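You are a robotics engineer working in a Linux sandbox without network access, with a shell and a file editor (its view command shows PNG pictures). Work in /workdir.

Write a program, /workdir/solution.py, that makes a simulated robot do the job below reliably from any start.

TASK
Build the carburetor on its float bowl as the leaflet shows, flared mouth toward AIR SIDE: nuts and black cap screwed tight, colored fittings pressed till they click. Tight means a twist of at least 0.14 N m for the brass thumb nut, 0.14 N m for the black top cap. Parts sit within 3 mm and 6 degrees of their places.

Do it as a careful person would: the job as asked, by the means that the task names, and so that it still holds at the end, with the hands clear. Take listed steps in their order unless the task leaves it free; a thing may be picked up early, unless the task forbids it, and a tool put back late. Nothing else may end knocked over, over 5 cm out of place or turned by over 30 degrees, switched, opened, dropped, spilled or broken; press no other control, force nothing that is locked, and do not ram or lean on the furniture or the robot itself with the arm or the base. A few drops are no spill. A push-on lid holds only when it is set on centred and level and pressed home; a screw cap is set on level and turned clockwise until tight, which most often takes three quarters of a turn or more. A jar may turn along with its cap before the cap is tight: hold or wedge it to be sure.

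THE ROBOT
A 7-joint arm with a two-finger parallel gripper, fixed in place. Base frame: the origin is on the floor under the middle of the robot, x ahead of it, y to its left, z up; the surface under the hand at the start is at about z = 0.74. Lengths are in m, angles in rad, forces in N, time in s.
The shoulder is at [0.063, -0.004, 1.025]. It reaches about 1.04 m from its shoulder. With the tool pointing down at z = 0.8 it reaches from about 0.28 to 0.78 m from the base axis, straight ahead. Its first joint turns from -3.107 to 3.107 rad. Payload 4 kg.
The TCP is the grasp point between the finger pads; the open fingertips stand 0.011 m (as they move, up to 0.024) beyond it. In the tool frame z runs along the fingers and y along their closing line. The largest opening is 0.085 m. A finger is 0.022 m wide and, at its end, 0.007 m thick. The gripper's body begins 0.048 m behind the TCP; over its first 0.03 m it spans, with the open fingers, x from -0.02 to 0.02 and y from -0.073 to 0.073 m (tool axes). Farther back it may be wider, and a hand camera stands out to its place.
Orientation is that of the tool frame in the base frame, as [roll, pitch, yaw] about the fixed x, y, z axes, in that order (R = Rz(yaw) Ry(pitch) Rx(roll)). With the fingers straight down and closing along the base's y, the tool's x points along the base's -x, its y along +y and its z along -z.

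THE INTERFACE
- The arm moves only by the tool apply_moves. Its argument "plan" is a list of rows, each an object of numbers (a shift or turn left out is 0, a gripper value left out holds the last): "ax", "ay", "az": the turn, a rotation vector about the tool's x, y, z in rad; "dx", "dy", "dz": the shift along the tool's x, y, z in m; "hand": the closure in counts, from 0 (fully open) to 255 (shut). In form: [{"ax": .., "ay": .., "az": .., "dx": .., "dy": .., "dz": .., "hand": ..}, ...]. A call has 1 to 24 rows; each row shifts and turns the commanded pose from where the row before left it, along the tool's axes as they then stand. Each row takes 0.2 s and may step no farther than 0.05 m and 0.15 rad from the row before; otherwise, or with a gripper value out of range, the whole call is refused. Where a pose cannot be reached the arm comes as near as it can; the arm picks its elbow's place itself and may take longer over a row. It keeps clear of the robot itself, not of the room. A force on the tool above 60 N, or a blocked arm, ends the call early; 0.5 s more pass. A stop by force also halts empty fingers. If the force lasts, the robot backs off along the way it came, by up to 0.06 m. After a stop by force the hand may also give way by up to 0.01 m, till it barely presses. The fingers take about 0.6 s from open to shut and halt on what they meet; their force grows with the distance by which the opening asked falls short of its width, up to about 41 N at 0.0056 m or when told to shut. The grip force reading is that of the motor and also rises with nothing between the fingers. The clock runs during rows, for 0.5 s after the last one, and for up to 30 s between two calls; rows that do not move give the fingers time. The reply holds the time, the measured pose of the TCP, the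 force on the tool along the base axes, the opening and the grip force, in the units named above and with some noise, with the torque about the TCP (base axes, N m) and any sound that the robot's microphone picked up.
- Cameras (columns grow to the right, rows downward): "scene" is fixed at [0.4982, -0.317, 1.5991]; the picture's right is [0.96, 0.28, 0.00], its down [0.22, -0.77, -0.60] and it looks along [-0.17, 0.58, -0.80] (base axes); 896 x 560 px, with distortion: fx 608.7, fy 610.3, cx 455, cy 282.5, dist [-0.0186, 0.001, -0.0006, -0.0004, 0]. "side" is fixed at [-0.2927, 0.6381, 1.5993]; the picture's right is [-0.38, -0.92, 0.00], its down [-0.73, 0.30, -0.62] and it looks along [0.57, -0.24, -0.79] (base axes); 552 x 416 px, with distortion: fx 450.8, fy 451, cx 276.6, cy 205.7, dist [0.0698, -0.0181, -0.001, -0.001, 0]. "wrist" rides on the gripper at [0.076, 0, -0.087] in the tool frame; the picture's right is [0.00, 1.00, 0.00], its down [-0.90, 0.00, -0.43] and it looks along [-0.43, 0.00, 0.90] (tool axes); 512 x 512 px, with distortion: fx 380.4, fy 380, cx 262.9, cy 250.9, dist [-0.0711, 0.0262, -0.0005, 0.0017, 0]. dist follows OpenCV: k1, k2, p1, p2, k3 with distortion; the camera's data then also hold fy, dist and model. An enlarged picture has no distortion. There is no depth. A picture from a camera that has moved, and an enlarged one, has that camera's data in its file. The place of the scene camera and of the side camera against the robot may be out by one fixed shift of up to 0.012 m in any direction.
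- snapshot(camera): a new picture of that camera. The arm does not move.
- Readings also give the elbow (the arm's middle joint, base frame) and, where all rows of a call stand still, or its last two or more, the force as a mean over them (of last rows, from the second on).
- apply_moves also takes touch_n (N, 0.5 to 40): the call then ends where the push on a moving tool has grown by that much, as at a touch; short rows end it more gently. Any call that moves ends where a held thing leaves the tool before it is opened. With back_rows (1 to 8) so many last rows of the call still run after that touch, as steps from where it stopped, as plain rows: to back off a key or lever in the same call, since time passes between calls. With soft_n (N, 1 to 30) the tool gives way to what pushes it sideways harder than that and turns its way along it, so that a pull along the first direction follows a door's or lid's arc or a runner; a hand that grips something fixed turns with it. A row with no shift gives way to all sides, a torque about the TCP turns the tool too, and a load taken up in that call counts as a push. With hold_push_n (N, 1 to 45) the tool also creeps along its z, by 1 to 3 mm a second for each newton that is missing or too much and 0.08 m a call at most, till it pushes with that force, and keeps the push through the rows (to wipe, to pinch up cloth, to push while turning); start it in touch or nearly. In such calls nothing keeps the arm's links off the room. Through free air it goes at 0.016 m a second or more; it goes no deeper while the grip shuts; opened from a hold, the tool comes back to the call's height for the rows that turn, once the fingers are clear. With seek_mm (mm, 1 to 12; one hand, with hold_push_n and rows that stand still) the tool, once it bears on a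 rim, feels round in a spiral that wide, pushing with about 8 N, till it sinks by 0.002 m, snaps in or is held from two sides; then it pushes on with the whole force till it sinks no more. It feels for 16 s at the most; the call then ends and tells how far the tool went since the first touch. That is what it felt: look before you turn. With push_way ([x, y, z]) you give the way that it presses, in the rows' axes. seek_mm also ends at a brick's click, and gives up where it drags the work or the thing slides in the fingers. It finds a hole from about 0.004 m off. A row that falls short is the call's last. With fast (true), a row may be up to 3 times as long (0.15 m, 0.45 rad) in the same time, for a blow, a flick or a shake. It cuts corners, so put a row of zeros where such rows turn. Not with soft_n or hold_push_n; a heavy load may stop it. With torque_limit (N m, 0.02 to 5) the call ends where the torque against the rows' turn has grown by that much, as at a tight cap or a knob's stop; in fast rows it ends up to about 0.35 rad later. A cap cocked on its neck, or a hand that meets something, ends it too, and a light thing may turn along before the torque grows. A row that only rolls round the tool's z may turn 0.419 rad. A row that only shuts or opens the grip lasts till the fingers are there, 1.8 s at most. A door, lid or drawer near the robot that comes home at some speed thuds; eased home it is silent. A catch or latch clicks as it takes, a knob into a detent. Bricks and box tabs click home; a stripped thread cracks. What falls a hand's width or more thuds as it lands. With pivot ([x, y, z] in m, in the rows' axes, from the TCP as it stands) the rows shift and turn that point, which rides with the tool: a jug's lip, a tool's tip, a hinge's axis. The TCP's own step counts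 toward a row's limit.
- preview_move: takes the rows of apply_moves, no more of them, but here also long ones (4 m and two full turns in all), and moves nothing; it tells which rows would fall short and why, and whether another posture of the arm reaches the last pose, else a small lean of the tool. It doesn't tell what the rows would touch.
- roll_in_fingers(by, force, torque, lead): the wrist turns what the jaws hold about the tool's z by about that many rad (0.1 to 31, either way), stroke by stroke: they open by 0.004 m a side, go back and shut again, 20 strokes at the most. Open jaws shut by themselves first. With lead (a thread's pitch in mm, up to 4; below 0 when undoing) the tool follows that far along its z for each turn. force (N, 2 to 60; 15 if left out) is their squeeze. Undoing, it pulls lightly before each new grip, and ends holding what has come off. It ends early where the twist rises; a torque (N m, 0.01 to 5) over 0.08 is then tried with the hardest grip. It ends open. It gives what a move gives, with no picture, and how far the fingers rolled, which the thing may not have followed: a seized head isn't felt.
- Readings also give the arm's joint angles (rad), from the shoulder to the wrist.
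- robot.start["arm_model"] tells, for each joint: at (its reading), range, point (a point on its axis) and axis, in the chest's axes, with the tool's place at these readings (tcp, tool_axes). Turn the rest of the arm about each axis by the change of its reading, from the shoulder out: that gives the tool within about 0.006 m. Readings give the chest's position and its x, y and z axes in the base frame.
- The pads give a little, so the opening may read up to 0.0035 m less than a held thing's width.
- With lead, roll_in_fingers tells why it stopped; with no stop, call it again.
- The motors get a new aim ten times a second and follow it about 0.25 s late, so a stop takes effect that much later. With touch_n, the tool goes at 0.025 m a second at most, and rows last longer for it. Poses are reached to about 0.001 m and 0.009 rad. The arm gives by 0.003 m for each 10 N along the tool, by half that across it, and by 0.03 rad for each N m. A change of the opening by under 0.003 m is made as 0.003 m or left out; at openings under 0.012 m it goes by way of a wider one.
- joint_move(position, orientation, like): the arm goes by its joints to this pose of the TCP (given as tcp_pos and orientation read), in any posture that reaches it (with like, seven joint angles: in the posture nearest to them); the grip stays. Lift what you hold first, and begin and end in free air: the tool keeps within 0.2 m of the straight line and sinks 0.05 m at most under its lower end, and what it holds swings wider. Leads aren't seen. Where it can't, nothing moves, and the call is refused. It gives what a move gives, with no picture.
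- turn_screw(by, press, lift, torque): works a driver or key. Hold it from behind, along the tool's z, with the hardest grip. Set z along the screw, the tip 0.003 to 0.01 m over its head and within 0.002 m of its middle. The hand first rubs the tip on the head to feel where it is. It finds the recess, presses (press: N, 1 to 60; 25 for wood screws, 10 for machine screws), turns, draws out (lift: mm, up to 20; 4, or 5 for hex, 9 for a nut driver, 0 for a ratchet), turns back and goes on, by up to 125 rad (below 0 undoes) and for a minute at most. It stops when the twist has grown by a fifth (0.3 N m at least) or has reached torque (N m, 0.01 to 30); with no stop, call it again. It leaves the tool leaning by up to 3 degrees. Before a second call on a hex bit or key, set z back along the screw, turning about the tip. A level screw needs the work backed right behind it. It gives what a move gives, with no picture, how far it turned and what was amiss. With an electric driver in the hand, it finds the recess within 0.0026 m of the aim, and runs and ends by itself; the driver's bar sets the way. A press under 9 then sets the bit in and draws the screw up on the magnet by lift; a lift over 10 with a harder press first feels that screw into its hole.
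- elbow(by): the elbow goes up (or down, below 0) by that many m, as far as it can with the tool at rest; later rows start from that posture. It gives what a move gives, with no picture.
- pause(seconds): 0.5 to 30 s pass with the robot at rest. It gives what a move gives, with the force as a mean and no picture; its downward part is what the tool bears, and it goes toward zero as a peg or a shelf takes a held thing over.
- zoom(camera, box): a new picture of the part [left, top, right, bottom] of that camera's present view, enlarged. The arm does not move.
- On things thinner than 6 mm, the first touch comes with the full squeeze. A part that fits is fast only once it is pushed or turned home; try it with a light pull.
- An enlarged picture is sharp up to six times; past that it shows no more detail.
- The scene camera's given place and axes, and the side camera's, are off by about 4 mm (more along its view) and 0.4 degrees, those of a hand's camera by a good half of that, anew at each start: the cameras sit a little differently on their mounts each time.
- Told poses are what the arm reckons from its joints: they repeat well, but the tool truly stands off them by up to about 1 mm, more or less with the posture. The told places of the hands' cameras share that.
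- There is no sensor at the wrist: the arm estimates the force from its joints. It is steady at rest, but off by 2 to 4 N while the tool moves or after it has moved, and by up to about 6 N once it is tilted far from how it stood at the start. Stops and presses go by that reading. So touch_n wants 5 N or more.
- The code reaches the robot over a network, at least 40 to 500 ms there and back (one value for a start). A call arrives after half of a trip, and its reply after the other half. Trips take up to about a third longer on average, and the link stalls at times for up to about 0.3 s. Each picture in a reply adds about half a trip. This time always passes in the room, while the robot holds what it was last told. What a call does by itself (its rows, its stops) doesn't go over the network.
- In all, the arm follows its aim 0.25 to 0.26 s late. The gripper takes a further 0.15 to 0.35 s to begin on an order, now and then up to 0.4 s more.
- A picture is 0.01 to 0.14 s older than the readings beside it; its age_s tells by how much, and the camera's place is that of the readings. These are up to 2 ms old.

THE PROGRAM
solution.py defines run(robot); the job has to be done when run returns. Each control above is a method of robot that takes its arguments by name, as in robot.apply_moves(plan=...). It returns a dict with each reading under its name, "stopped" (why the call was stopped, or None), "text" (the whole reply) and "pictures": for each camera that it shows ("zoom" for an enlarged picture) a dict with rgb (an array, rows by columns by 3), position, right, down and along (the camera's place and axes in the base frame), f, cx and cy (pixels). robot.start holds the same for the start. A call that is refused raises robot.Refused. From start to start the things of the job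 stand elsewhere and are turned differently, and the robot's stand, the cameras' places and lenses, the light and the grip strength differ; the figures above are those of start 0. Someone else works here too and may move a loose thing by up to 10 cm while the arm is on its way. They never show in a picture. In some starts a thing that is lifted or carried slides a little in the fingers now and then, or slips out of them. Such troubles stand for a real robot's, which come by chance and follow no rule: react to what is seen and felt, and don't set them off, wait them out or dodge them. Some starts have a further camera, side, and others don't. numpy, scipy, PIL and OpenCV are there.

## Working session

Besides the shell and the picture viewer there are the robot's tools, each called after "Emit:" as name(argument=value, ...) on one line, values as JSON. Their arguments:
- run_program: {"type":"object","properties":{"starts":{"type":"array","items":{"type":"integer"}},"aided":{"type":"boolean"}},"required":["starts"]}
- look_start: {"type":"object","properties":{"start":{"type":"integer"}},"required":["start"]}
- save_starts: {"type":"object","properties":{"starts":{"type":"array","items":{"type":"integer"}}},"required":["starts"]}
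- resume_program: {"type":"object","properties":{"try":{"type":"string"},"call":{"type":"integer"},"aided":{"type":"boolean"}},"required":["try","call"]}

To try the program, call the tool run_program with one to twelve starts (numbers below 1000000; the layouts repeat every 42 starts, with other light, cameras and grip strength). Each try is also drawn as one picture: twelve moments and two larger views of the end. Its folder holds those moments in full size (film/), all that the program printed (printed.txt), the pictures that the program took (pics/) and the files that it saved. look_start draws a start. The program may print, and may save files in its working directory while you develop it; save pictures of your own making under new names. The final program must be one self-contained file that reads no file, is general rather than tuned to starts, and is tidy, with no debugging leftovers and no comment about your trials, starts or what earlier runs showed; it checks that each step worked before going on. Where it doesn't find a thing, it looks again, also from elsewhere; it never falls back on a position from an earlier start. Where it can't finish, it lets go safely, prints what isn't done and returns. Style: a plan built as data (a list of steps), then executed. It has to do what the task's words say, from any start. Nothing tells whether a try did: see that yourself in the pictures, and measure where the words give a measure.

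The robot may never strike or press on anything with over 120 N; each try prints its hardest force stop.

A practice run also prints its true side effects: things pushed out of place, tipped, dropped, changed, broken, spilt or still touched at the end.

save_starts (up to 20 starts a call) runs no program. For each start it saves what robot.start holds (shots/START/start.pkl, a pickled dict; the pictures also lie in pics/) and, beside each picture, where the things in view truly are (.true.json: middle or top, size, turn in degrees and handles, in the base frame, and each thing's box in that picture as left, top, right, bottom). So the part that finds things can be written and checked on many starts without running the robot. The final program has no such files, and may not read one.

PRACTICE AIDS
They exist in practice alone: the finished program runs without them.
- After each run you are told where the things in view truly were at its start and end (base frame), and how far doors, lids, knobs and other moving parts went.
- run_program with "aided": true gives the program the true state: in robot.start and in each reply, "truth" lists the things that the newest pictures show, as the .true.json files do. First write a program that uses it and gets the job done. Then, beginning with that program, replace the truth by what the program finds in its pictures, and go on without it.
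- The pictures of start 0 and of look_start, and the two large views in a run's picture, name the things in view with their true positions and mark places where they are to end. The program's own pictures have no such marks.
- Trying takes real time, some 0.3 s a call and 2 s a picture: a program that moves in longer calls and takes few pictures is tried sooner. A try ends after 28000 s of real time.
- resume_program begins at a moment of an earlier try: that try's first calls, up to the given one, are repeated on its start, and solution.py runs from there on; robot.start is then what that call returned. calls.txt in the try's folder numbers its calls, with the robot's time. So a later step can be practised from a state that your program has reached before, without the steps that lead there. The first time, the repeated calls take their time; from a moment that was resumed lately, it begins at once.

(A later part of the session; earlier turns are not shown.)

Emit:
run_program(starts=[274,316,256,257,258,259,260,261,262,263,264,265])

```text
start 274: the program ran to its end; ended at 2065 s after 1080 calls; force stops 0; side effects: none; picture: runs/074_start274/film.png
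truly, at the start (base frame, m): black float middle [0.297, 0.521, 0.752], turned -152.0 degrees; black float middle [0.597, 0.427, 0.752], turned -78.0 degrees; green bowl gasket middle [0.177, 0.502, 0.755], turned -45.0 degrees; carburetor body middle [0.326, 0.631, 0.779], turned -58.0 degrees; throttle slide middle [0.932, 0.101, 0.769], turned 104.0 degrees; brass jet needle middle [0.659, 0.262, 0.778], turned -45.0 degrees; slide spring middle [0.699, 0.332, 0.752], turned 149.0 degrees; brass thumb nut middle [0.442, 0.264, 0.751], turned 150.0 degrees; brass thumb nut middle [0.409, 0.516, 0.751], turned 135.0 degrees; black top cap middle [0.825, 0.188, 0.758], turned -170.0 degrees; red cable boot middle [0.658, 0.377, 0.748], turned -133.0 degrees; blue choke plunger middle [0.42, 0.449, 0.748], turned -96.0 degrees; yellow vent cap middle [0.742, 0.177, 0.773], turned -45.0 degrees; white fuel inlet middle [0.785, 0.135, 0.779], turned -45.0 degrees
truly, at the end (base frame, m): black float middle [0.529, 0.389, 0.776], turned 134.0 degrees; green bowl gasket middle [0.54, 0.379, 0.793], turned 135.0 degrees; carburetor body middle [0.539, 0.377, 0.834], turned -45.0 degrees; throttle slide middle [0.54, 0.379, 0.836], turned 157.0 degrees; slide spring middle [0.54, 0.379, 0.872], turned 167.0 degrees; brass thumb nut middle [0.586, 0.333, 0.815], turned 94.0 degrees; brass thumb nut middle [0.496, 0.424, 0.815], turned 96.0 degrees; black top cap middle [0.54, 0.378, 0.882], turned 4.0 degrees; red cable boot middle [0.54, 0.378, 0.903], turned 140.0 degrees; blue choke plunger middle [0.566, 0.404, 0.859], turned -45.0 degrees; yellow vent cap middle [0.514, 0.352, 0.859], turned -45.0 degrees; white fuel inlet middle [0.546, 0.344, 0.848], turned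 30.0 degrees
Done: first float on its pin
Done: second float on its pin
Done: gasket over the studs
Done: body over the studs
Done: first thumb nut
Done: second thumb nut
Done: white inlet in the side boss
Done: blue choke in the rear boss
Done: yellow vent in the front boss
Done: slide in the tower
Done: needle in the slide
Done: spring in the slide
Done: black cap on the tower
Done: red boot on the cap

start 316: the program ran to its end; ended at 2167 s after 1065 calls; force stops 0; side effects: none; picture: runs/074_start316/film.png
truly, at the start (base frame, m): black float middle [0.298, 0.521, 0.752], turned -152.0 degrees; black float middle [0.597, 0.427, 0.752], turned -78.0 degrees; green bowl gasket middle [0.177, 0.502, 0.755], turned -45.0 degrees; carburetor body middle [0.326, 0.631, 0.779], turned -58.0 degrees; throttle slide middle [0.932, 0.1, 0.769], turned 104.0 degrees; brass jet needle middle [0.659, 0.262, 0.778], turned -45.0 degrees; slide spring middle [0.7, 0.332, 0.752], turned 149.0 degrees; brass thumb nut middle [0.442, 0.264, 0.751], turned 150.0 degrees; brass thumb nut middle [0.409, 0.516, 0.751], turned 135.0 degrees; black top cap middle [0.825, 0.188, 0.758], turned -170.0 degrees; red cable boot middle [0.658, 0.377, 0.748], turned -133.0 degrees; blue choke plunger middle [0.42, 0.449, 0.748], turned -96.0 degrees; yellow vent cap middle [0.742, 0.177, 0.773], turned -45.0 degrees; white fuel inlet middle [0.785, 0.134, 0.779], turned -45.0 degrees
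truly, at the end (base frame, m): black float middle [0.529, 0.39, 0.776], turned 135.0 degrees; black float middle [0.552, 0.367, 0.776], turned -44.0 degrees; green bowl gasket middle [0.541, 0.379, 0.793], turned 135.0 degrees; carburetor body middle [0.54, 0.377, 0.834], turned -45.0 degrees; throttle slide middle [0.541, 0.379, 0.836], turned 159.0 degrees; brass jet needle middle [0.541, 0.379, 0.838], turned -45.0 degrees; slide spring middle [0.541, 0.378, 0.872], turned 170.0 degrees; brass thumb nut middle [0.586, 0.333, 0.815], turned 100.0 degrees; brass thumb nut middle [0.496, 0.424, 0.815], turned 88.0 degrees; black top cap middle [0.541, 0.379, 0.882], turned -14.0 degrees; red cable boot middle [0.541, 0.379, 0.903], turned 138.0 degrees; blue choke plunger middle [0.566, 0.404, 0.859], turned -3.0 degrees; yellow vent cap middle [0.514, 0.352, 0.859], turned -31.0 degrees; white fuel inlet middle [0.547, 0.345, 0.848], turned 45.0 degrees
Done: first float on its pin
Done: second float on its pin
Done: gasket over the studs
Done: body over the studs
Done: first thumb nut
Done: second thumb nut
Done: white inlet in the side boss
Done: blue choke in the rear boss
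Done: yellow vent in the front boss
Done: slide in the tower
Done: needle in the slide
Done: spring in the slide
Done: black cap on the tower
Done: red boot on the cap

start 256: the program ran to its end; ended at 2548 s after 1163 calls; force stops 0; side effects: none; picture: runs/074_start256/film.png
truly, at the start (base frame, m): black float middle [0.41, 0.265, 0.752], turned 121.0 degrees; black float middle [0.084, 0.661, 0.752], turned 119.0 degrees; green bowl gasket middle [0.106, 0.502, 0.755], turned -45.0 degrees; carburetor body middle [0.29, 0.398, 0.779], turned 113.0 degrees; throttle slide middle [0.477, 0.24, 0.769], turned 73.0 degrees; brass jet needle middle [0.588, 0.262, 0.778], turned -45.0 degrees; slide spring middle [0.326, 0.228, 0.752], turned 92.0 degrees; brass thumb nut middle [0.287, 0.65, 0.751], turned 24.0 degrees; brass thumb nut middle [0.471, 0.494, 0.751], turned -60.0 degrees; black top cap middle [0.769, 0.182, 0.758], turned -29.0 degrees; red cable boot middle [0.585, 0.301, 0.748], turned -70.0 degrees; blue choke plunger middle [0.623, 0.066, 0.748], turned -101.0 degrees; yellow vent cap middle [0.672, 0.177, 0.773], turned -45.0 degrees; white fuel inlet middle [0.714, 0.134, 0.779], turned -45.0 degrees
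truly, at the end (base frame, m): black float middle [0.482, 0.366, 0.776], turned 135.0 degrees; black float middle [0.459, 0.39, 0.776], turned 135.0 degrees; green bowl gasket middle [0.47, 0.379, 0.793], turned 135.0 degrees; carburetor body middle [0.469, 0.377, 0.834], turned -45.0 degrees; throttle slide middle [0.471, 0.378, 0.836], turned 88.0 degrees; brass jet needle middle [0.471, 0.378, 0.838], turned 35.0 degrees; slide spring middle [0.471, 0.379, 0.872], turned 92.0 degrees; brass thumb nut middle [0.515, 0.333, 0.815], turned -91.0 degrees; brass thumb nut middle [0.425, 0.424, 0.815], turned -76.0 degrees; black top cap middle [0.471, 0.378, 0.881], turned 58.0 degrees; red cable boot middle [0.471, 0.378, 0.903], turned -61.0 degrees; blue choke plunger middle [0.496, 0.404, 0.859], turned -92.0 degrees; yellow vent cap middle [0.444, 0.352, 0.859], turned 15.0 degrees; white fuel inlet middle [0.476, 0.345, 0.848], turned 43.0 degrees
Done: first float on its pin
Done: second float on its pin
Done: gasket over the studs
Done: body over the studs
Done: first thumb nut
Done: second thumb nut
Done: white inlet in the side boss
Done: blue choke in the rear boss
Done: yellow vent in the front boss
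Done: slide in the tower
Done: needle in the slide
Done: spring in the slide
Done: black cap on the tower
Done: red boot on the cap

start 257: the program ran to its end; ended at 2114 s after 1041 calls; force stops 0; side effects: none; picture: runs/074_start257/film.png
truly, at the start (base frame, m): black float middle [0.46, -0.085, 0.752], turned -82.0 degrees; black float middle [0.334, -0.007, 0.752], turned -139.0 degrees; green bowl gasket middle [0.38, 0.33, 0.755], turned -90.0 degrees; carburetor body middle [0.483, 0.119, 0.779], turned -169.0 degrees; throttle slide middle [0.362, -0.225, 0.769], turned 15.0 degrees; brass jet needle middle [0.551, -0.181, 0.778], turned -90.0 degrees; slide spring middle [0.44, -0.392, 0.752], turned -54.0 degrees; brass thumb nut middle [0.441, -0.007, 0.751], turned 156.0 degrees; brass thumb nut middle [0.345, 0.154, 0.751], turned -126.0 degrees; black top cap middle [0.525, -0.477, 0.758], turned 64.0 degrees; red cable boot middle [0.486, -0.139, 0.748], turned 55.0 degrees; blue choke plunger middle [0.623, -0.163, 0.748], turned 175.0 degrees; yellow vent cap middle [0.55, -0.3, 0.773], turned -90.0 degrees; white fuel inlet middle [0.55, -0.36, 0.779], turned -90.0 degrees; carburetor leaflet middle [0.717, 0.23, 0.873], turned -88.0 degrees
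truly, at the end (base frame, m): black float middle [0.55, 0.002, 0.776], turned -91.0 degrees; black float middle [0.55, -0.032, 0.776], turned -91.0 degrees; green bowl gasket middle [0.551, -0.016, 0.793], turned 90.0 degrees; carburetor body middle [0.548, -0.015, 0.834], turned -90.0 degrees; throttle slide middle [0.55, -0.016, 0.836], turned 46.0 degrees; brass jet needle middle [0.551, -0.016, 0.838], turned -26.0 degrees; slide spring middle [0.55, -0.016, 0.872], turned -9.0 degrees; brass thumb nut middle [0.55, -0.079, 0.815], turned -162.0 degrees; brass thumb nut middle [0.55, 0.049, 0.815], turned -137.0 degrees; black top cap middle [0.55, -0.015, 0.882], turned -109.0 degrees; red cable boot middle [0.55, -0.015, 0.903], turned 112.0 degrees; blue choke plunger middle [0.586, -0.015, 0.859], turned -112.0 degrees; yellow vent cap middle [0.512, -0.015, 0.859], turned -106.0 degrees; white fuel inlet middle [0.53, -0.043, 0.848], turned -1.0 degrees
Done: first float on its pin
Done: second float on its pin
Done: gasket over the studs
Done: body over the studs
Done: first thumb nut
Done: second thumb nut
Done: white inlet in the side boss
Done: blue choke in the rear boss
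Done: yellow vent in the front boss
Done: slide in the tower
Done: needle in the slide
Done: spring in the slide
Done: black cap on the tower
Done: red boot on the cap

start 258: the program ran to its end; ended at 2084 s after 1013 calls; force stops 0; side effects: none; picture: runs/074_start258/film.png
truly, at the start (base frame, m): black float middle [0.482, 0.316, 0.752], turned 70.0 degrees; black float middle [0.311, 0.411, 0.752], turned -81.0 degrees; green bowl gasket middle [0.176, 0.505, 0.755], turned -46.0 degrees; carburetor body middle [0.351, 0.564, 0.779], turned 174.0 degrees; throttle slide middle [0.558, -0.004, 0.769], turned 153.0 degrees; brass jet needle middle [0.659, 0.262, 0.778], turned -45.0 degrees; slide spring middle [0.59, 0.139, 0.752], turned 57.0 degrees; brass thumb nut middle [0.241, 0.378, 0.751], turned 48.0 degrees; brass thumb nut middle [0.234, 0.697, 0.751], turned 82.0 degrees; black top cap middle [0.653, 0.368, 0.758], turned -171.0 degrees; red cable boot middle [0.448, 0.158, 0.748], turned 103.0 degrees; blue choke plunger middle [0.405, 0.324, 0.748], turned -134.0 degrees; yellow vent cap middle [0.742, 0.177, 0.773], turned -45.0 degrees; white fuel inlet middle [0.785, 0.135, 0.779], turned -45.0 degrees
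truly, at the end (base frame, m): black float middle [0.553, 0.367, 0.776], turned 135.0 degrees; black float middle [0.529, 0.389, 0.776], turned -45.0 degrees; green bowl gasket middle [0.54, 0.378, 0.793], turned 135.0 degrees; carburetor body middle [0.54, 0.377, 0.834], turned -45.0 degrees; throttle slide middle [0.541, 0.378, 0.836], turned 180.0 degrees; slide spring middle [0.541, 0.379, 0.872], turned 87.0 degrees; brass thumb nut middle [0.496, 0.424, 0.815], turned -102.0 degrees; brass thumb nut middle [0.586, 0.333, 0.815], turned -77.0 degrees; black top cap middle [0.541, 0.379, 0.882], turned 153.0 degrees; red cable boot middle [0.541, 0.379, 0.903], turned -65.0 degrees; blue choke plunger middle [0.566, 0.404, 0.859], turned -115.0 degrees; yellow vent cap middle [0.514, 0.352, 0.859], turned -59.0 degrees; white fuel inlet middle [0.547, 0.345, 0.848], turned 30.0 degrees
Done: first float on its pin
Done: second float on its pin
Done: gasket over the studs
Done: body over the studs
Done: first thumb nut
Done: second thumb nut
Done: white inlet in the side boss
Done: blue choke in the rear boss
Done: yellow vent in the front boss
Done: slide in the tower
Done: needle in the slide
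Done: spring in the slide
Done: black cap on the tower
Done: red boot on the cap

start 259: the program ran to its end; ended at 1777 s after 1005 calls; force stops 0; side effects: none; picture: runs/074_start259/film.png
truly, at the start (base frame, m): black float middle [0.184, 0.317, 0.752], turned 160.0 degrees; black float middle [0.194, 0.705, 0.752], turned -73.0 degrees; green bowl gasket middle [0.072, 0.536, 0.755], turned -40.0 degrees; carburetor body middle [0.271, 0.549, 0.779], turned -113.0 degrees; throttle slide middle [0.746, 0.226, 0.769], turned -58.0 degrees; brass jet needle middle [0.553, 0.298, 0.778], turned -45.0 degrees; slide spring middle [0.27, 0.26, 0.752], turned -165.0 degrees; brass thumb nut middle [0.274, 0.742, 0.751], turned 37.0 degrees; brass thumb nut middle [0.086, 0.424, 0.751], turned -147.0 degrees; black top cap middle [0.337, 0.301, 0.758], turned -102.0 degrees; red cable boot middle [0.675, 0.209, 0.748], turned 140.0 degrees; blue choke plunger middle [0.455, 0.099, 0.748], turned -144.0 degrees; yellow vent cap middle [0.636, 0.212, 0.773], turned -45.0 degrees; white fuel inlet middle [0.679, 0.17, 0.779], turned -45.0 degrees
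truly, at the end (base frame, m): black float middle [0.447, 0.402, 0.776], turned 135.0 degrees; black float middle [0.423, 0.425, 0.776], turned -44.0 degrees; green bowl gasket middle [0.435, 0.414, 0.793], turned -45.0 degrees; carburetor body middle [0.433, 0.413, 0.834], turned -45.0 degrees; throttle slide middle [0.434, 0.414, 0.836], turned -32.0 degrees; brass jet needle middle [0.434, 0.415, 0.838], turned -36.0 degrees; slide spring middle [0.434, 0.414, 0.872], turned -167.0 degrees; brass thumb nut middle [0.39, 0.459, 0.815], turned -88.0 degrees; brass thumb nut middle [0.48, 0.368, 0.815], turned -86.0 degrees; black top cap middle [0.434, 0.414, 0.882], turned 66.0 degrees; red cable boot middle [0.434, 0.414, 0.903], turned -63.0 degrees; blue choke plunger middle [0.46, 0.439, 0.859], turned -52.0 degrees; yellow vent cap middle [0.407, 0.387, 0.859], turned -16.0 degrees; white fuel inlet middle [0.44, 0.38, 0.848], turned 29.0 degrees
Done: first float on its pin
Done: second float on its pin
Done: gasket over the studs
Done: body over the studs
Done: first thumb nut
Done: second thumb nut
Done: white inlet in the side boss
Done: blue choke in the rear boss
Done: yellow vent in the front boss
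Done: slide in the tower
Done: needle in the slide
Done: spring in the slide
Done: black cap on the tower
Done: red boot on the cap

start 260: the program ran to its end; ended at 2009 s after 1238 calls; force stops 0; side effects: none; picture: runs/074_start260/film.png
truly, at the start (base frame, m): black float middle [0.001, 0.57, 0.752], turned 73.0 degrees; black float middle [0.268, 0.372, 0.752], turned 125.0 degrees; green bowl gasket middle [0.106, 0.573, 0.755], turned -45.0 degrees; carburetor body middle [0.366, 0.58, 0.779], turned -43.0 degrees; throttle slide middle [0.448, 0.347, 0.769], turned -137.0 degrees; brass jet needle middle [0.588, 0.333, 0.778], turned -45.0 degrees; slide spring middle [0.491, 0.095, 0.752], turned 33.0 degrees; brass thumb nut middle [0.266, 0.455, 0.751], turned 127.0 degrees; brass thumb nut middle [-0.028, 0.625, 0.751], turned -39.0 degrees; black top cap middle [0.515, 0.155, 0.758], turned -58.0 degrees; red cable boot middle [0.528, 0.302, 0.748], turned 165.0 degrees; blue choke plunger middle [0.381, 0.207, 0.748], turned 143.0 degrees; yellow vent cap middle [0.672, 0.248, 0.773], turned -45.0 degrees; white fuel inlet middle [0.714, 0.205, 0.779], turned -45.0 degrees
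truly, at the end (base frame, m): black float middle [0.481, 0.437, 0.776], turned -46.0 degrees; black float middle [0.459, 0.46, 0.776], turned 136.0 degrees; green bowl gasket middle [0.47, 0.45, 0.793], turned -45.0 degrees; carburetor body middle [0.469, 0.447, 0.834], turned -45.0 degrees; throttle slide middle [0.47, 0.449, 0.836], turned -138.0 degrees; brass jet needle middle [0.47, 0.449, 0.838], turned -36.0 degrees; slide spring middle [0.471, 0.449, 0.872], turned 61.0 degrees; brass thumb nut middle [0.515, 0.404, 0.815], turned -87.0 degrees; brass thumb nut middle [0.425, 0.494, 0.815], turned 29.0 degrees; black top cap middle [0.47, 0.449, 0.882], turned 124.0 degrees; red cable boot middle [0.47, 0.449, 0.903], turned -53.0 degrees; blue choke plunger middle [0.496, 0.474, 0.859], turned -23.0 degrees; yellow vent cap middle [0.443, 0.422, 0.859], turned -44.0 degrees; white fuel inlet middle [0.476, 0.415, 0.848], turned 25.0 degrees
Done: first float on its pin
Done: second float on its pin
Done: gasket over the studs
Done: body over the studs
Done: first thumb nut
Done: second thumb nut
Done: white inlet in the side boss
Done: blue choke in the rear boss
Done: yellow vent in the front boss
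Done: slide in the tower
Done: needle in the slide
Done: spring in the slide
Done: black cap on the tower
Done: red boot on the cap

start 261: the program ran to its end; ended at 1807 s after 960 calls; force stops 0; side effects: none; picture: runs/074_start261/film.png
truly, at the start (base frame, m): black float middle [0.457, 0.273, 0.752], turned 68.0 degrees; black float middle [0.336, 0.382, 0.752], turned 151.0 degrees; green bowl gasket middle [0.035, 0.573, 0.755], turned -45.0 degrees; carburetor body middle [0.213, 0.572, 0.779], turned 38.0 degrees; throttle slide middle [0.736, 0.175, 0.769], turned -70.0 degrees; brass jet needle middle [0.517, 0.333, 0.778], turned -45.0 degrees; slide spring middle [0.537, 0.379, 0.752], turned 142.0 degrees; brass thumb nut middle [0.174, 0.436, 0.751], turned 115.0 degrees; brass thumb nut middle [0.199, 0.696, 0.751], turned 111.0 degrees; black top cap middle [0.483, 0.108, 0.758], turned -67.0 degrees; red cable boot middle [0.238, 0.262, 0.748], turned 140.0 degrees; blue choke plunger middle [0.458, 0.175, 0.748], turned -85.0 degrees; yellow vent cap middle [0.601, 0.248, 0.773], turned -45.0 degrees; white fuel inlet middle [0.643, 0.205, 0.779], turned -45.0 degrees; tip-up leaflet middle [0.726, 0.436, 0.873], turned 135.0 degrees
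truly, at the end (base frame, m): black float middle [0.389, 0.46, 0.776], turned 136.0 degrees; black float middle [0.411, 0.437, 0.776], turned 134.0 degrees; green bowl gasket middle [0.399, 0.449, 0.793], turned -45.0 degrees; carburetor body middle [0.398, 0.448, 0.834], turned -45.0 degrees; throttle slide middle [0.399, 0.449, 0.836], turned -22.0 degrees; brass jet needle middle [0.399, 0.449, 0.838], turned 30.0 degrees; slide spring middle [0.4, 0.449, 0.872], turned 159.0 degrees; brass thumb nut middle [0.445, 0.404, 0.815], turned -67.0 degrees; brass thumb nut middle [0.354, 0.494, 0.815], turned 84.0 degrees; black top cap middle [0.399, 0.449, 0.882], turned 117.0 degrees; red cable boot middle [0.399, 0.449, 0.903], turned -52.0 degrees; blue choke plunger middle [0.425, 0.474, 0.859], turned -68.0 degrees; yellow vent cap middle [0.372, 0.422, 0.859], turned -45.0 degrees; white fuel inlet middle [0.405, 0.415, 0.848], turned 29.0 degrees
Done: first float on its pin
Done: second float on its pin
Done: gasket over the studs
Done: body over the studs
Done: first thumb nut
Done: second thumb nut
Done: white inlet in the side boss
Done: blue choke in the rear boss
Done: yellow vent in the front boss
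Done: slide in the tower
Done: needle in the slide
Done: spring in the slide
Done: black cap on the tower
Done: red boot on the cap

start 262: the program ran to its end; ended at 1931 s after 1011 calls; force stops 0; side effects: none; picture: runs/074_start262/film.png
truly, at the start (base frame, m): black float middle [0.399, 0.254, 0.752], turned -120.0 degrees; black float middle [0.273, 0.427, 0.752], turned -100.0 degrees; green bowl gasket middle [0.141, 0.467, 0.755], turned -45.0 degrees; carburetor body middle [0.379, 0.453, 0.779], turned 138.0 degrees; throttle slide middle [0.57, 0.144, 0.769], turned 122.0 degrees; brass jet needle middle [0.623, 0.227, 0.778], turned -45.0 degrees; slide spring middle [0.709, 0.039, 0.752], turned 170.0 degrees; brass thumb nut middle [0.148, 0.618, 0.751], turned 144.0 degrees; brass thumb nut middle [0.45, 0.524, 0.751], turned 110.0 degrees; black top cap middle [0.449, 0.076, 0.758], turned 7.0 degrees; red cable boot middle [0.574, 0.0, 0.748], turned 94.0 degrees; blue choke plunger middle [0.346, 0.317, 0.748], turned -126.0 degrees; yellow vent cap middle [0.707, 0.142, 0.773], turned -45.0 degrees; white fuel inlet middle [0.75, 0.099, 0.779], turned -45.0 degrees
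truly, at the end (base frame, m): black float middle [0.517, 0.331, 0.776], turned -45.0 degrees; black float middle [0.494, 0.355, 0.776], turned -45.0 degrees; green bowl gasket middle [0.506, 0.343, 0.793], turned 135.0 degrees; carburetor body middle [0.504, 0.341, 0.834], turned -45.0 degrees; throttle slide middle [0.506, 0.343, 0.836], turned 148.0 degrees; brass jet needle middle [0.506, 0.343, 0.838], turned 1.0 degrees; slide spring middle [0.506, 0.343, 0.872], turned -146.0 degrees; brass thumb nut middle [0.46, 0.388, 0.815], turned -80.0 degrees; brass thumb nut middle [0.551, 0.298, 0.815], turned -117.0 degrees; black top cap middle [0.506, 0.343, 0.882], turned 142.0 degrees; red cable boot middle [0.506, 0.343, 0.903], turned -54.0 degrees; blue choke plunger middle [0.531, 0.368, 0.859], turned -67.0 degrees; yellow vent cap middle [0.479, 0.316, 0.859], turned 1.0 degrees; white fuel inlet middle [0.511, 0.309, 0.848], turned -137.0 degrees
Done: first float on its pin
Done: second float on its pin
Done: gasket over the studs
Done: body over the studs
Done: first thumb nut
Done: second thumb nut
Done: white inlet in the side boss
Done: blue choke in the rear boss
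Done: yellow vent in the front boss
Done: slide in the tower
Done: needle in the slide
Done: spring in the slide
Done: black cap on the tower
Done: red boot on the cap

start 263: the program ran to its end; ended at 2793 s after 1316 calls; force stops 0; side effects: none; picture: runs/074_start263/film.png
truly, at the start (base frame, m): black float middle [0.179, 0.424, 0.752], turned 55.0 degrees; black float middle [0.074, 0.729, 0.752], turned -152.0 degrees; green bowl gasket middle [0.106, 0.573, 0.755], turned -45.0 degrees; carburetor body middle [0.288, 0.481, 0.779], turned 34.0 degrees; throttle slide middle [0.426, 0.266, 0.769], turned -12.0 degrees; brass jet needle middle [0.588, 0.333, 0.778], turned -45.0 degrees; slide spring middle [0.36, 0.218, 0.752], turned -155.0 degrees; brass thumb nut middle [0.237, 0.613, 0.751], turned 31.0 degrees; brass thumb nut middle [0.205, 0.719, 0.751], turned -1.0 degrees; black top cap middle [0.474, 0.138, 0.758], turned -41.0 degrees; red cable boot middle [0.373, 0.401, 0.748], turned 10.0 degrees; blue choke plunger middle [0.777, 0.249, 0.748], turned -23.0 degrees; yellow vent cap middle [0.672, 0.248, 0.773], turned -45.0 degrees; white fuel inlet middle [0.714, 0.205, 0.779], turned -45.0 degrees
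truly, at the end (base frame, m): black float middle [0.482, 0.437, 0.776], turned -43.0 degrees; black float middle [0.459, 0.46, 0.776], turned 135.0 degrees; green bowl gasket middle [0.47, 0.449, 0.793], turned -45.0 degrees; carburetor body middle [0.468, 0.448, 0.834], turned -45.0 degrees; throttle slide middle [0.47, 0.45, 0.836], turned 5.0 degrees; brass jet needle middle [0.469, 0.45, 0.838], turned -35.0 degrees; slide spring middle [0.47, 0.45, 0.872], turned -141.0 degrees; brass thumb nut middle [0.425, 0.494, 0.815], turned -16.0 degrees; brass thumb nut middle [0.515, 0.404, 0.815], turned -90.0 degrees; black top cap middle [0.47, 0.45, 0.882], turned 142.0 degrees; red cable boot middle [0.47, 0.45, 0.903], turned -67.0 degrees; blue choke plunger middle [0.495, 0.475, 0.859], turned -65.0 degrees; yellow vent cap middle [0.443, 0.423, 0.859], turned -59.0 degrees; white fuel inlet middle [0.475, 0.416, 0.848], turned 31.0 degrees
Done: first float on its pin
Done: second float on its pin
Done: gasket over the studs
Done: body over the studs
first thumb nut: the thumb nut is no longer at its place
Done: first thumb nut
Done: second thumb nut
Done: white inlet in the side boss
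Done: blue choke in the rear boss
Done: yellow vent in the front boss
Done: slide in the tower
Done: needle in the slide
Done: spring in the slide
Done: black cap on the tower
Done: red boot on the cap

start 264: the program ran to its end; ended at 2146 s after 1171 calls; force stops 0; side effects: none; picture: runs/074_start264/film.png
truly, at the start (base frame, m): black float middle [0.314, 0.279, 0.752], turned -18.0 degrees; black float middle [0.276, 0.357, 0.752], turned 87.0 degrees; green bowl gasket middle [0.177, 0.431, 0.755], turned -45.0 degrees; carburetor body middle [0.383, 0.473, 0.779], turned -136.0 degrees; throttle slide middle [0.514, 0.077, 0.769], turned 93.0 degrees; brass jet needle middle [0.659, 0.192, 0.778], turned -45.0 degrees; slide spring middle [0.683, 0.103, 0.752], turned -142.0 degrees; brass thumb nut middle [0.439, 0.405, 0.751], turned -88.0 degrees; brass thumb nut middle [0.448, 0.262, 0.751], turned -112.0 degrees; black top cap middle [0.588, 0.018, 0.758], turned -41.0 degrees; red cable boot middle [0.601, 0.373, 0.748], turned 169.0 degrees; blue choke plunger middle [0.836, -0.011, 0.748], turned -24.0 degrees; yellow vent cap middle [0.742, 0.106, 0.773], turned -45.0 degrees; white fuel inlet middle [0.785, 0.064, 0.779], turned -45.0 degrees
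truly, at the end (base frame, m): black float middle [0.529, 0.319, 0.776], turned -45.0 degrees; black float middle [0.553, 0.296, 0.776], turned 135.0 degrees; green bowl gasket middle [0.541, 0.308, 0.793], turned 135.0 degrees; carburetor body middle [0.54, 0.307, 0.834], turned -45.0 degrees; throttle slide middle [0.541, 0.308, 0.836], turned 110.0 degrees; brass jet needle middle [0.541, 0.309, 0.838], turned -55.0 degrees; slide spring middle [0.541, 0.309, 0.872], turned -127.0 degrees; brass thumb nut middle [0.496, 0.353, 0.815], turned -98.0 degrees; brass thumb nut middle [0.586, 0.262, 0.815], turned -83.0 degrees; black top cap middle [0.541, 0.308, 0.882], turned 142.0 degrees; red cable boot middle [0.541, 0.308, 0.903], turned 130.0 degrees; blue choke plunger middle [0.567, 0.333, 0.859], turned -149.0 degrees; yellow vent cap middle [0.514, 0.281, 0.859], turned -45.0 degrees; white fuel inlet middle [0.547, 0.274, 0.848], turned 45.0 degrees
Done: first float on its pin
Done: second float on its pin
Done: gasket over the studs
Done: body over the studs
Done: first thumb nut
Done: second thumb nut
Done: white inlet in the side boss
Done: blue choke in the rear boss
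Done: yellow vent in the front boss
Done: slide in the tower
Done: needle in the slide
Done: spring in the slide
Done: black cap on the tower
Done: red boot on the cap

start 265: the program ran to its end; ended at 1826 s after 1037 calls; force stops 0; side effects: none; picture: runs/074_start265/film.png
truly, at the start (base frame, m): black float middle [0.509, 0.146, 0.752], turned 115.0 degrees; black float middle [0.34, 0.605, 0.752], turned 121.0 degrees; green bowl gasket middle [0.141, 0.467, 0.755], turned -45.0 degrees; carburetor body middle [0.385, 0.449, 0.779], turned 35.0 degrees; throttle slide middle [0.608, 0.022, 0.769], turned -73.0 degrees; brass jet needle middle [0.623, 0.227, 0.778], turned -45.0 degrees; slide spring middle [0.631, -0.084, 0.752], turned 132.0 degrees; brass thumb nut middle [0.417, 0.266, 0.751], turned 148.0 degrees; brass thumb nut middle [0.227, 0.369, 0.751], turned 28.0 degrees; black top cap middle [0.354, 0.175, 0.758], turned -3.0 degrees; red cable boot middle [0.434, 0.125, 0.748], turned 168.0 degrees; blue choke plunger middle [0.675, 0.254, 0.748], turned -95.0 degrees; yellow vent cap middle [0.707, 0.141, 0.773], turned -45.0 degrees; white fuel inlet middle [0.75, 0.099, 0.779], turned -45.0 degrees
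truly, at the end (base frame, m): black float middle [0.494, 0.355, 0.776], turned 134.0 degrees; black float middle [0.518, 0.331, 0.776], turned 135.0 degrees; green bowl gasket middle [0.506, 0.344, 0.793], turned 135.0 degrees; carburetor body middle [0.504, 0.342, 0.834], turned -45.0 degrees; throttle slide middle [0.505, 0.343, 0.836], turned -33.0 degrees; brass jet needle middle [0.505, 0.343, 0.838], turned 19.0 degrees; slide spring middle [0.505, 0.344, 0.872], turned -169.0 degrees; brass thumb nut middle [0.46, 0.388, 0.815], turned -120.0 degrees; brass thumb nut middle [0.551, 0.298, 0.815], turned -102.0 degrees; black top cap middle [0.505, 0.344, 0.882], turned 154.0 degrees; red cable boot middle [0.505, 0.344, 0.903], turned -63.0 degrees; blue choke plunger middle [0.531, 0.369, 0.859], turned 64.0 degrees; yellow vent cap middle [0.478, 0.317, 0.859], turned -30.0 degrees; white fuel inlet middle [0.511, 0.31, 0.848], turned 44.0 degrees
Done: first float on its pin
Done: second float on its pin
Done: gasket over the studs
Done: body over the studs
Done: first thumb nut
Done: second thumb nut
Done: white inlet in the side boss
blue choke in the rear boss: the blue choke plunger is no longer at its place
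Done: blue choke in the rear boss
Done: yellow vent in the front boss
Done: slide in the tower
Done: needle in the slide
Done: spring in the slide
Done: black cap on the tower
Done: red boot on the cap
```

```bash
cd /workdir && cat dev/tower.py dev/at.py; ls runs/074_start274 runs/074_start274/film; tail -5 runs/074_start274/printed.txt; grep -n "no longer at its place" -B22 -A6 solution.py | head -80
```

```text
"tower.py RUNDIR x y : the wrist pictures that look at the tower from close by, late in the run"
import sys, glob, json, numpy as np, cv2
run, x, y = sys.argv[1], float(sys.argv[2]), float(sys.argv[3])
P = np.array([x, y, 0.875]); out = []
for f in sorted(glob.glob(run + '/pics/*zoom*.png'), key=lambda f: int(f.split('/')[-1].split('_')[0])):
    j = json.load(open(f[:-4] + '.json')); d = P - j['position']
    u, v, w = d @ j['right'], d @ j['down'], d @ j['along']
    im = cv2.imread(f); px, py = j['f'] * u / w + j['cx'], j['f'] * v / w + j['cy']
    if 0 < w < .3 and .2 * im.shape[1] < px < .8 * im.shape[1] and .1 * im.shape[0] < py < .9 * im.shape[0]:
        r = int(j['f'] * .035 / w); c = cv2.getRectSubPix(im, (2 * r, 2 * r), (px, py)); c = cv2.resize(c, (200, 200), interpolation=cv2.INTER_AREA)
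        cv2.putText(c, f.split('/')[-1][:4], (3, 14), 0, .5, (0, 255, 255), 1); out.append(c)
out = out[-int(sys.argv[5]):][:int(sys.argv[6])]
cv2.imwrite(sys.argv[4], np.hstack(out))
"at.py RUNDIR x y z out [from] [n] [radius]: crops of the program's pictures round a point"
import sys, glob, json, numpy as np, cv2
run, P, dst = sys.argv[1], np.array(sys.argv[2:5], float), sys.argv[5]
first, n, rad = int(sys.argv[6]), int(sys.argv[7]), float(sys.argv[8]); out = []
for f in sorted(glob.glob(run + '/pics/*.png'), key=lambda f: int(f.split('/')[-1].split('_')[0])):
    if int(f.split('/')[-1].split('_')[0]) < first or 'zoom' not in f: continue
    j = json.load(open(f[:-4] + '.json')); d = P - j['position']
    u, v, w = d @ j['right'], d @ j['down'], d @ j['along']
    im = cv2.imread(f); px, py = j['f'] * u / w + j['cx'], j['f'] * v / w + j['cy']
    if 0 < w and .03 * im.shape[1] < px < .97 * im.shape[1] and .03 * im.shape[0] < py < .97 * im.shape[0]:
        r = int(j['f'] * rad / w); c = cv2.getRectSubPix(im, (2 * r, 2 * r), (px, py)); c = cv2.resize(c, (260, 260), interpolation=cv2.INTER_AREA)
        cv2.putText(c, f.split('/')[-1][:4] + ' %.2f' % w, (3, 14), 0, .5, (0, 255, 255), 1); out.append(c)
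print(len(out)); out = out[:n]
out += [0 * out[0]] * (-len(out) % 5)
cv2.imwrite(dst, np.vstack([np.hstack(out[k:k + 5]) for k in range(0, len(out), 5)]))
runs/074_start274:
calls.txt
film
film.png
pics
printed.txt
solution.py

runs/074_start274/film:
00_0s.png
01_39s.png
02_150s.png
03_231s.png
04_343s.png
05_484s.png
06_736s.png
07_1006s.png
08_1238s.png
09_1453s.png
10_1787s.png
11_2065s.png
Done: slide in the tower
Done: needle in the slide
Done: spring in the slide
Done: black cap on the tower
Done: red boot on the cap
1724-            seen.append(thing)
1725-            with scene.supposing(thing):
1726-                self.examine(thing)
1727-            if thing.score > kind.sure:
1728-                break
1729-        best = max(seen, key=lambda thing: thing.score, default=None)
1730-        if not best or best.score < LIKELY:
1731-            raise Hopeless(f"the {kind.name} was not found")
1732-        for thing in seen:
1733-            if thing.score > LIKELY and not scene.loose_at(thing):
1734-                scene.enter(thing)
1735-        scene.enter(best)
1736-        if best is not known:
1737-            scene.clutter = scene.clutter[norm((scene.clutter - best.middle)[:, :2]) > kind.shape.reach + 0.02]
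1738-        return best
1739-
1740-    def confirm(self, thing):
1741-        """Measure a part once more from where the hand is; gives the share of its edges that were met."""
1742-        view, before = self.camera.look(thing.corners), thing.pose
1743-        met = self.measure(thing, [view], 1.5, (2, 1.5, 1, 0.7, 0.5))
1744-        if met < 0.4:
1745-            thing.pose = before
1746:            raise Lost(f"the {thing.kind.name} is no longer at its place")
1747-        return met
1748-
1749-
1750-# ------------------------------------------------------------------ the work
1751-
1752-TOUCH, BEARING, HARDEST_PRESS, TIGHT = 6, 22, 50, 0.14
```

View /workdir/runs/074_start274/film.png

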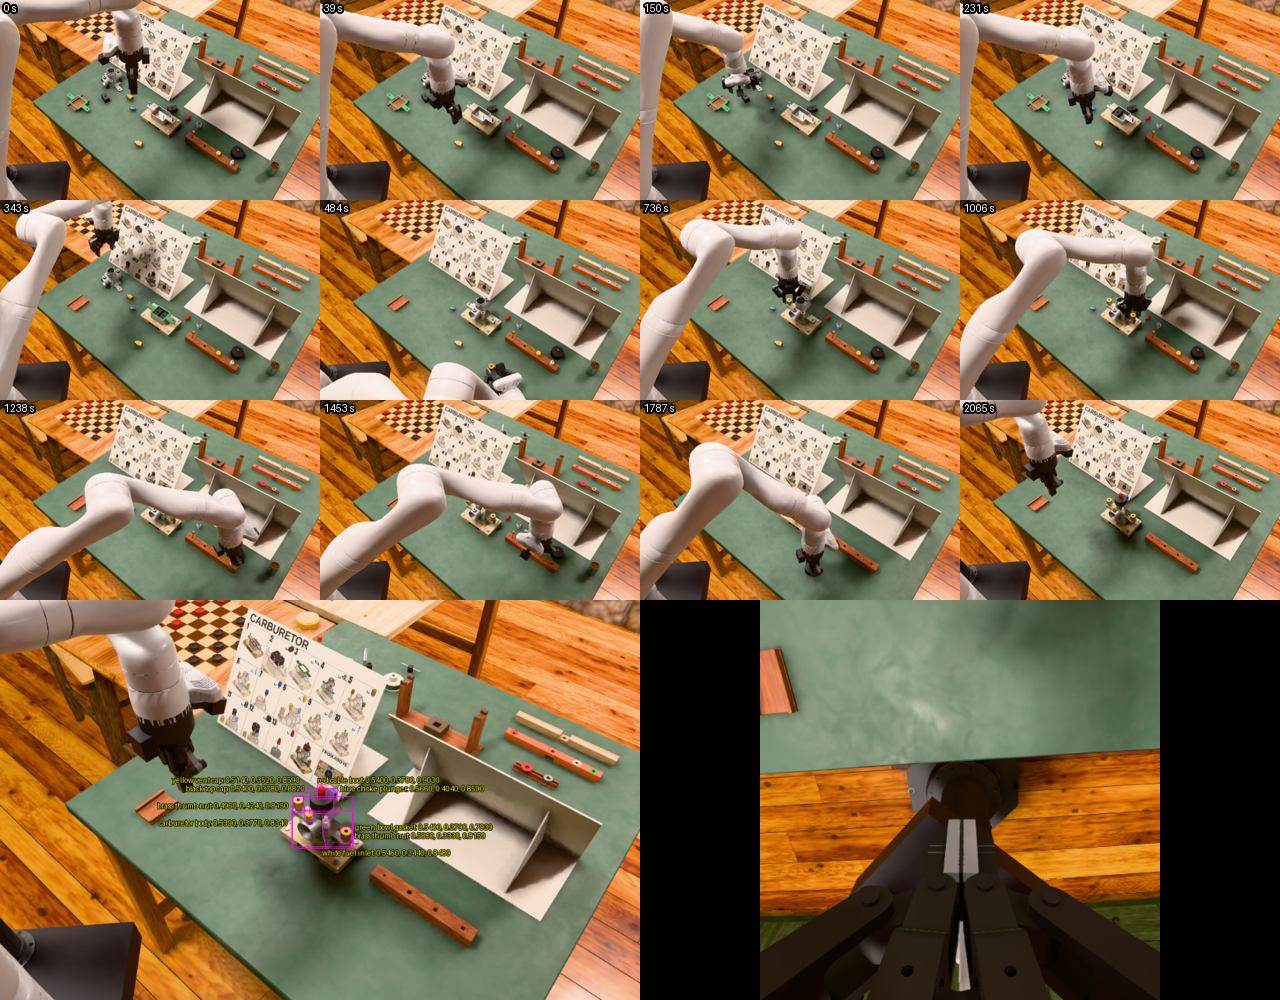

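```bash
cd /workdir && python3 dev/tower.py runs/074_start274 0.540 0.379 dev/t1.png 16 7; python3 dev/tower.py runs/074_start258 0.541 0.379 dev/t2.png 16 7; python3 dev/at.py runs/074_start274 0.540 0.379 0.78 dev/t3.png 0 25 0.075; python3 - <<'EOF'
import cv2,numpy as np
a=np.vstack([cv2.imread('dev/t1.png'),cv2.imread('dev/t2.png')]); cv2.imwrite('dev/a.png',a)
EOF
```

```text
50
```

View /workdir/dev/a.png

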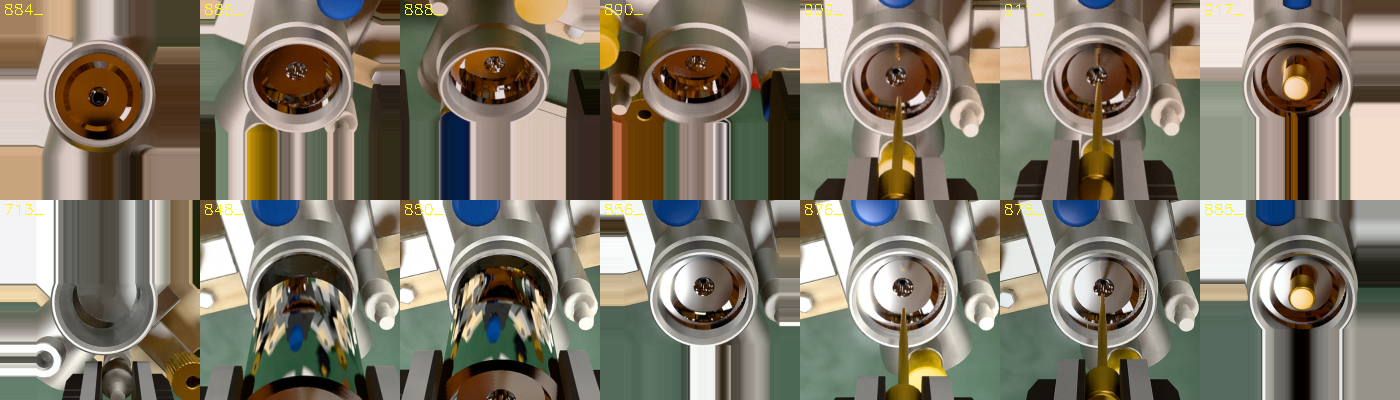

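View /workdir/dev/t3.png

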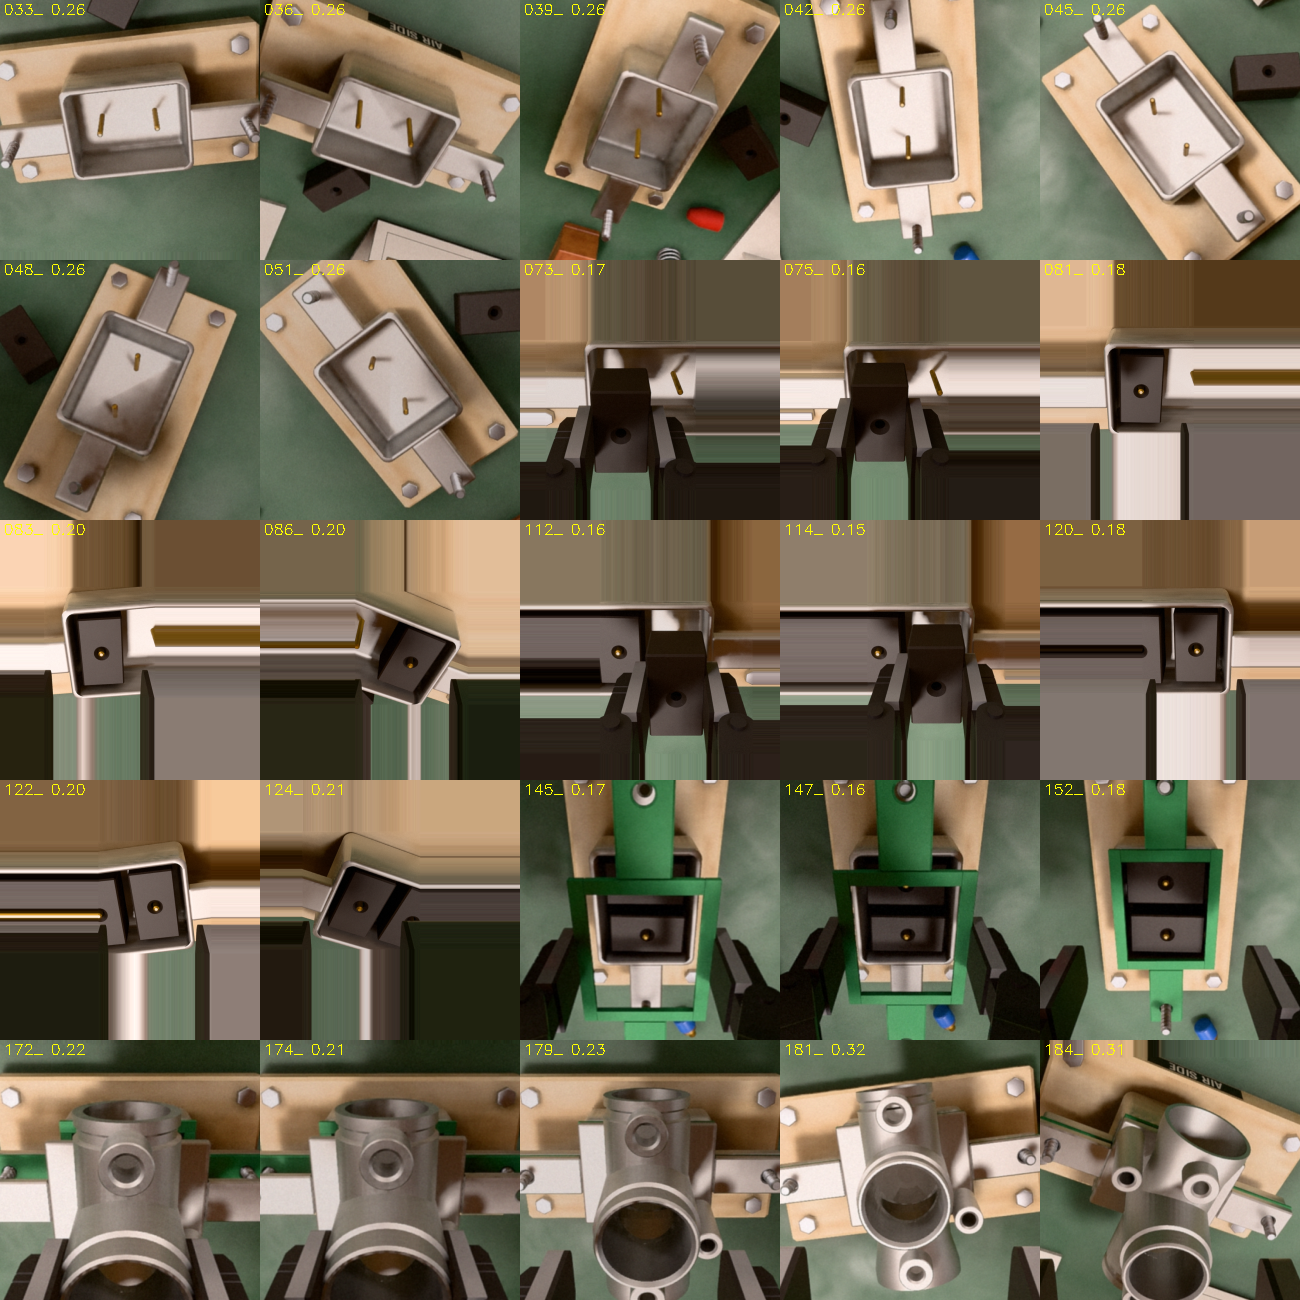

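```bash
cd /workdir && for s in 263 265; do head -3 runs/074_start$s/calls.txt; done; python3 dev/at.py runs/074_start263 0.237 0.613 0.751 dev/t1.png 0 10 0.05; python3 dev/at.py runs/074_start263 0.205 0.719 0.751 dev/t2.png 0 10 0.05; python3 dev/at.py runs/074_start265 0.675 0.254 0.748 dev/t3.png 0 10 0.05; python3 - <<'EOF'
import cv2,numpy as np
a=np.vstack([cv2.imread('dev/t%d.png'%k) for k in (1,2,3)]); cv2.imwrite('dev/a.png',a)
EOF
```

```text
1 1.4 s apply_moves
2 10.0 s joint_move
3 10.4 s snapshot
1 1.2 s apply_moves
2 8.3 s joint_move
3 8.4 s snapshot
12
6
15
```

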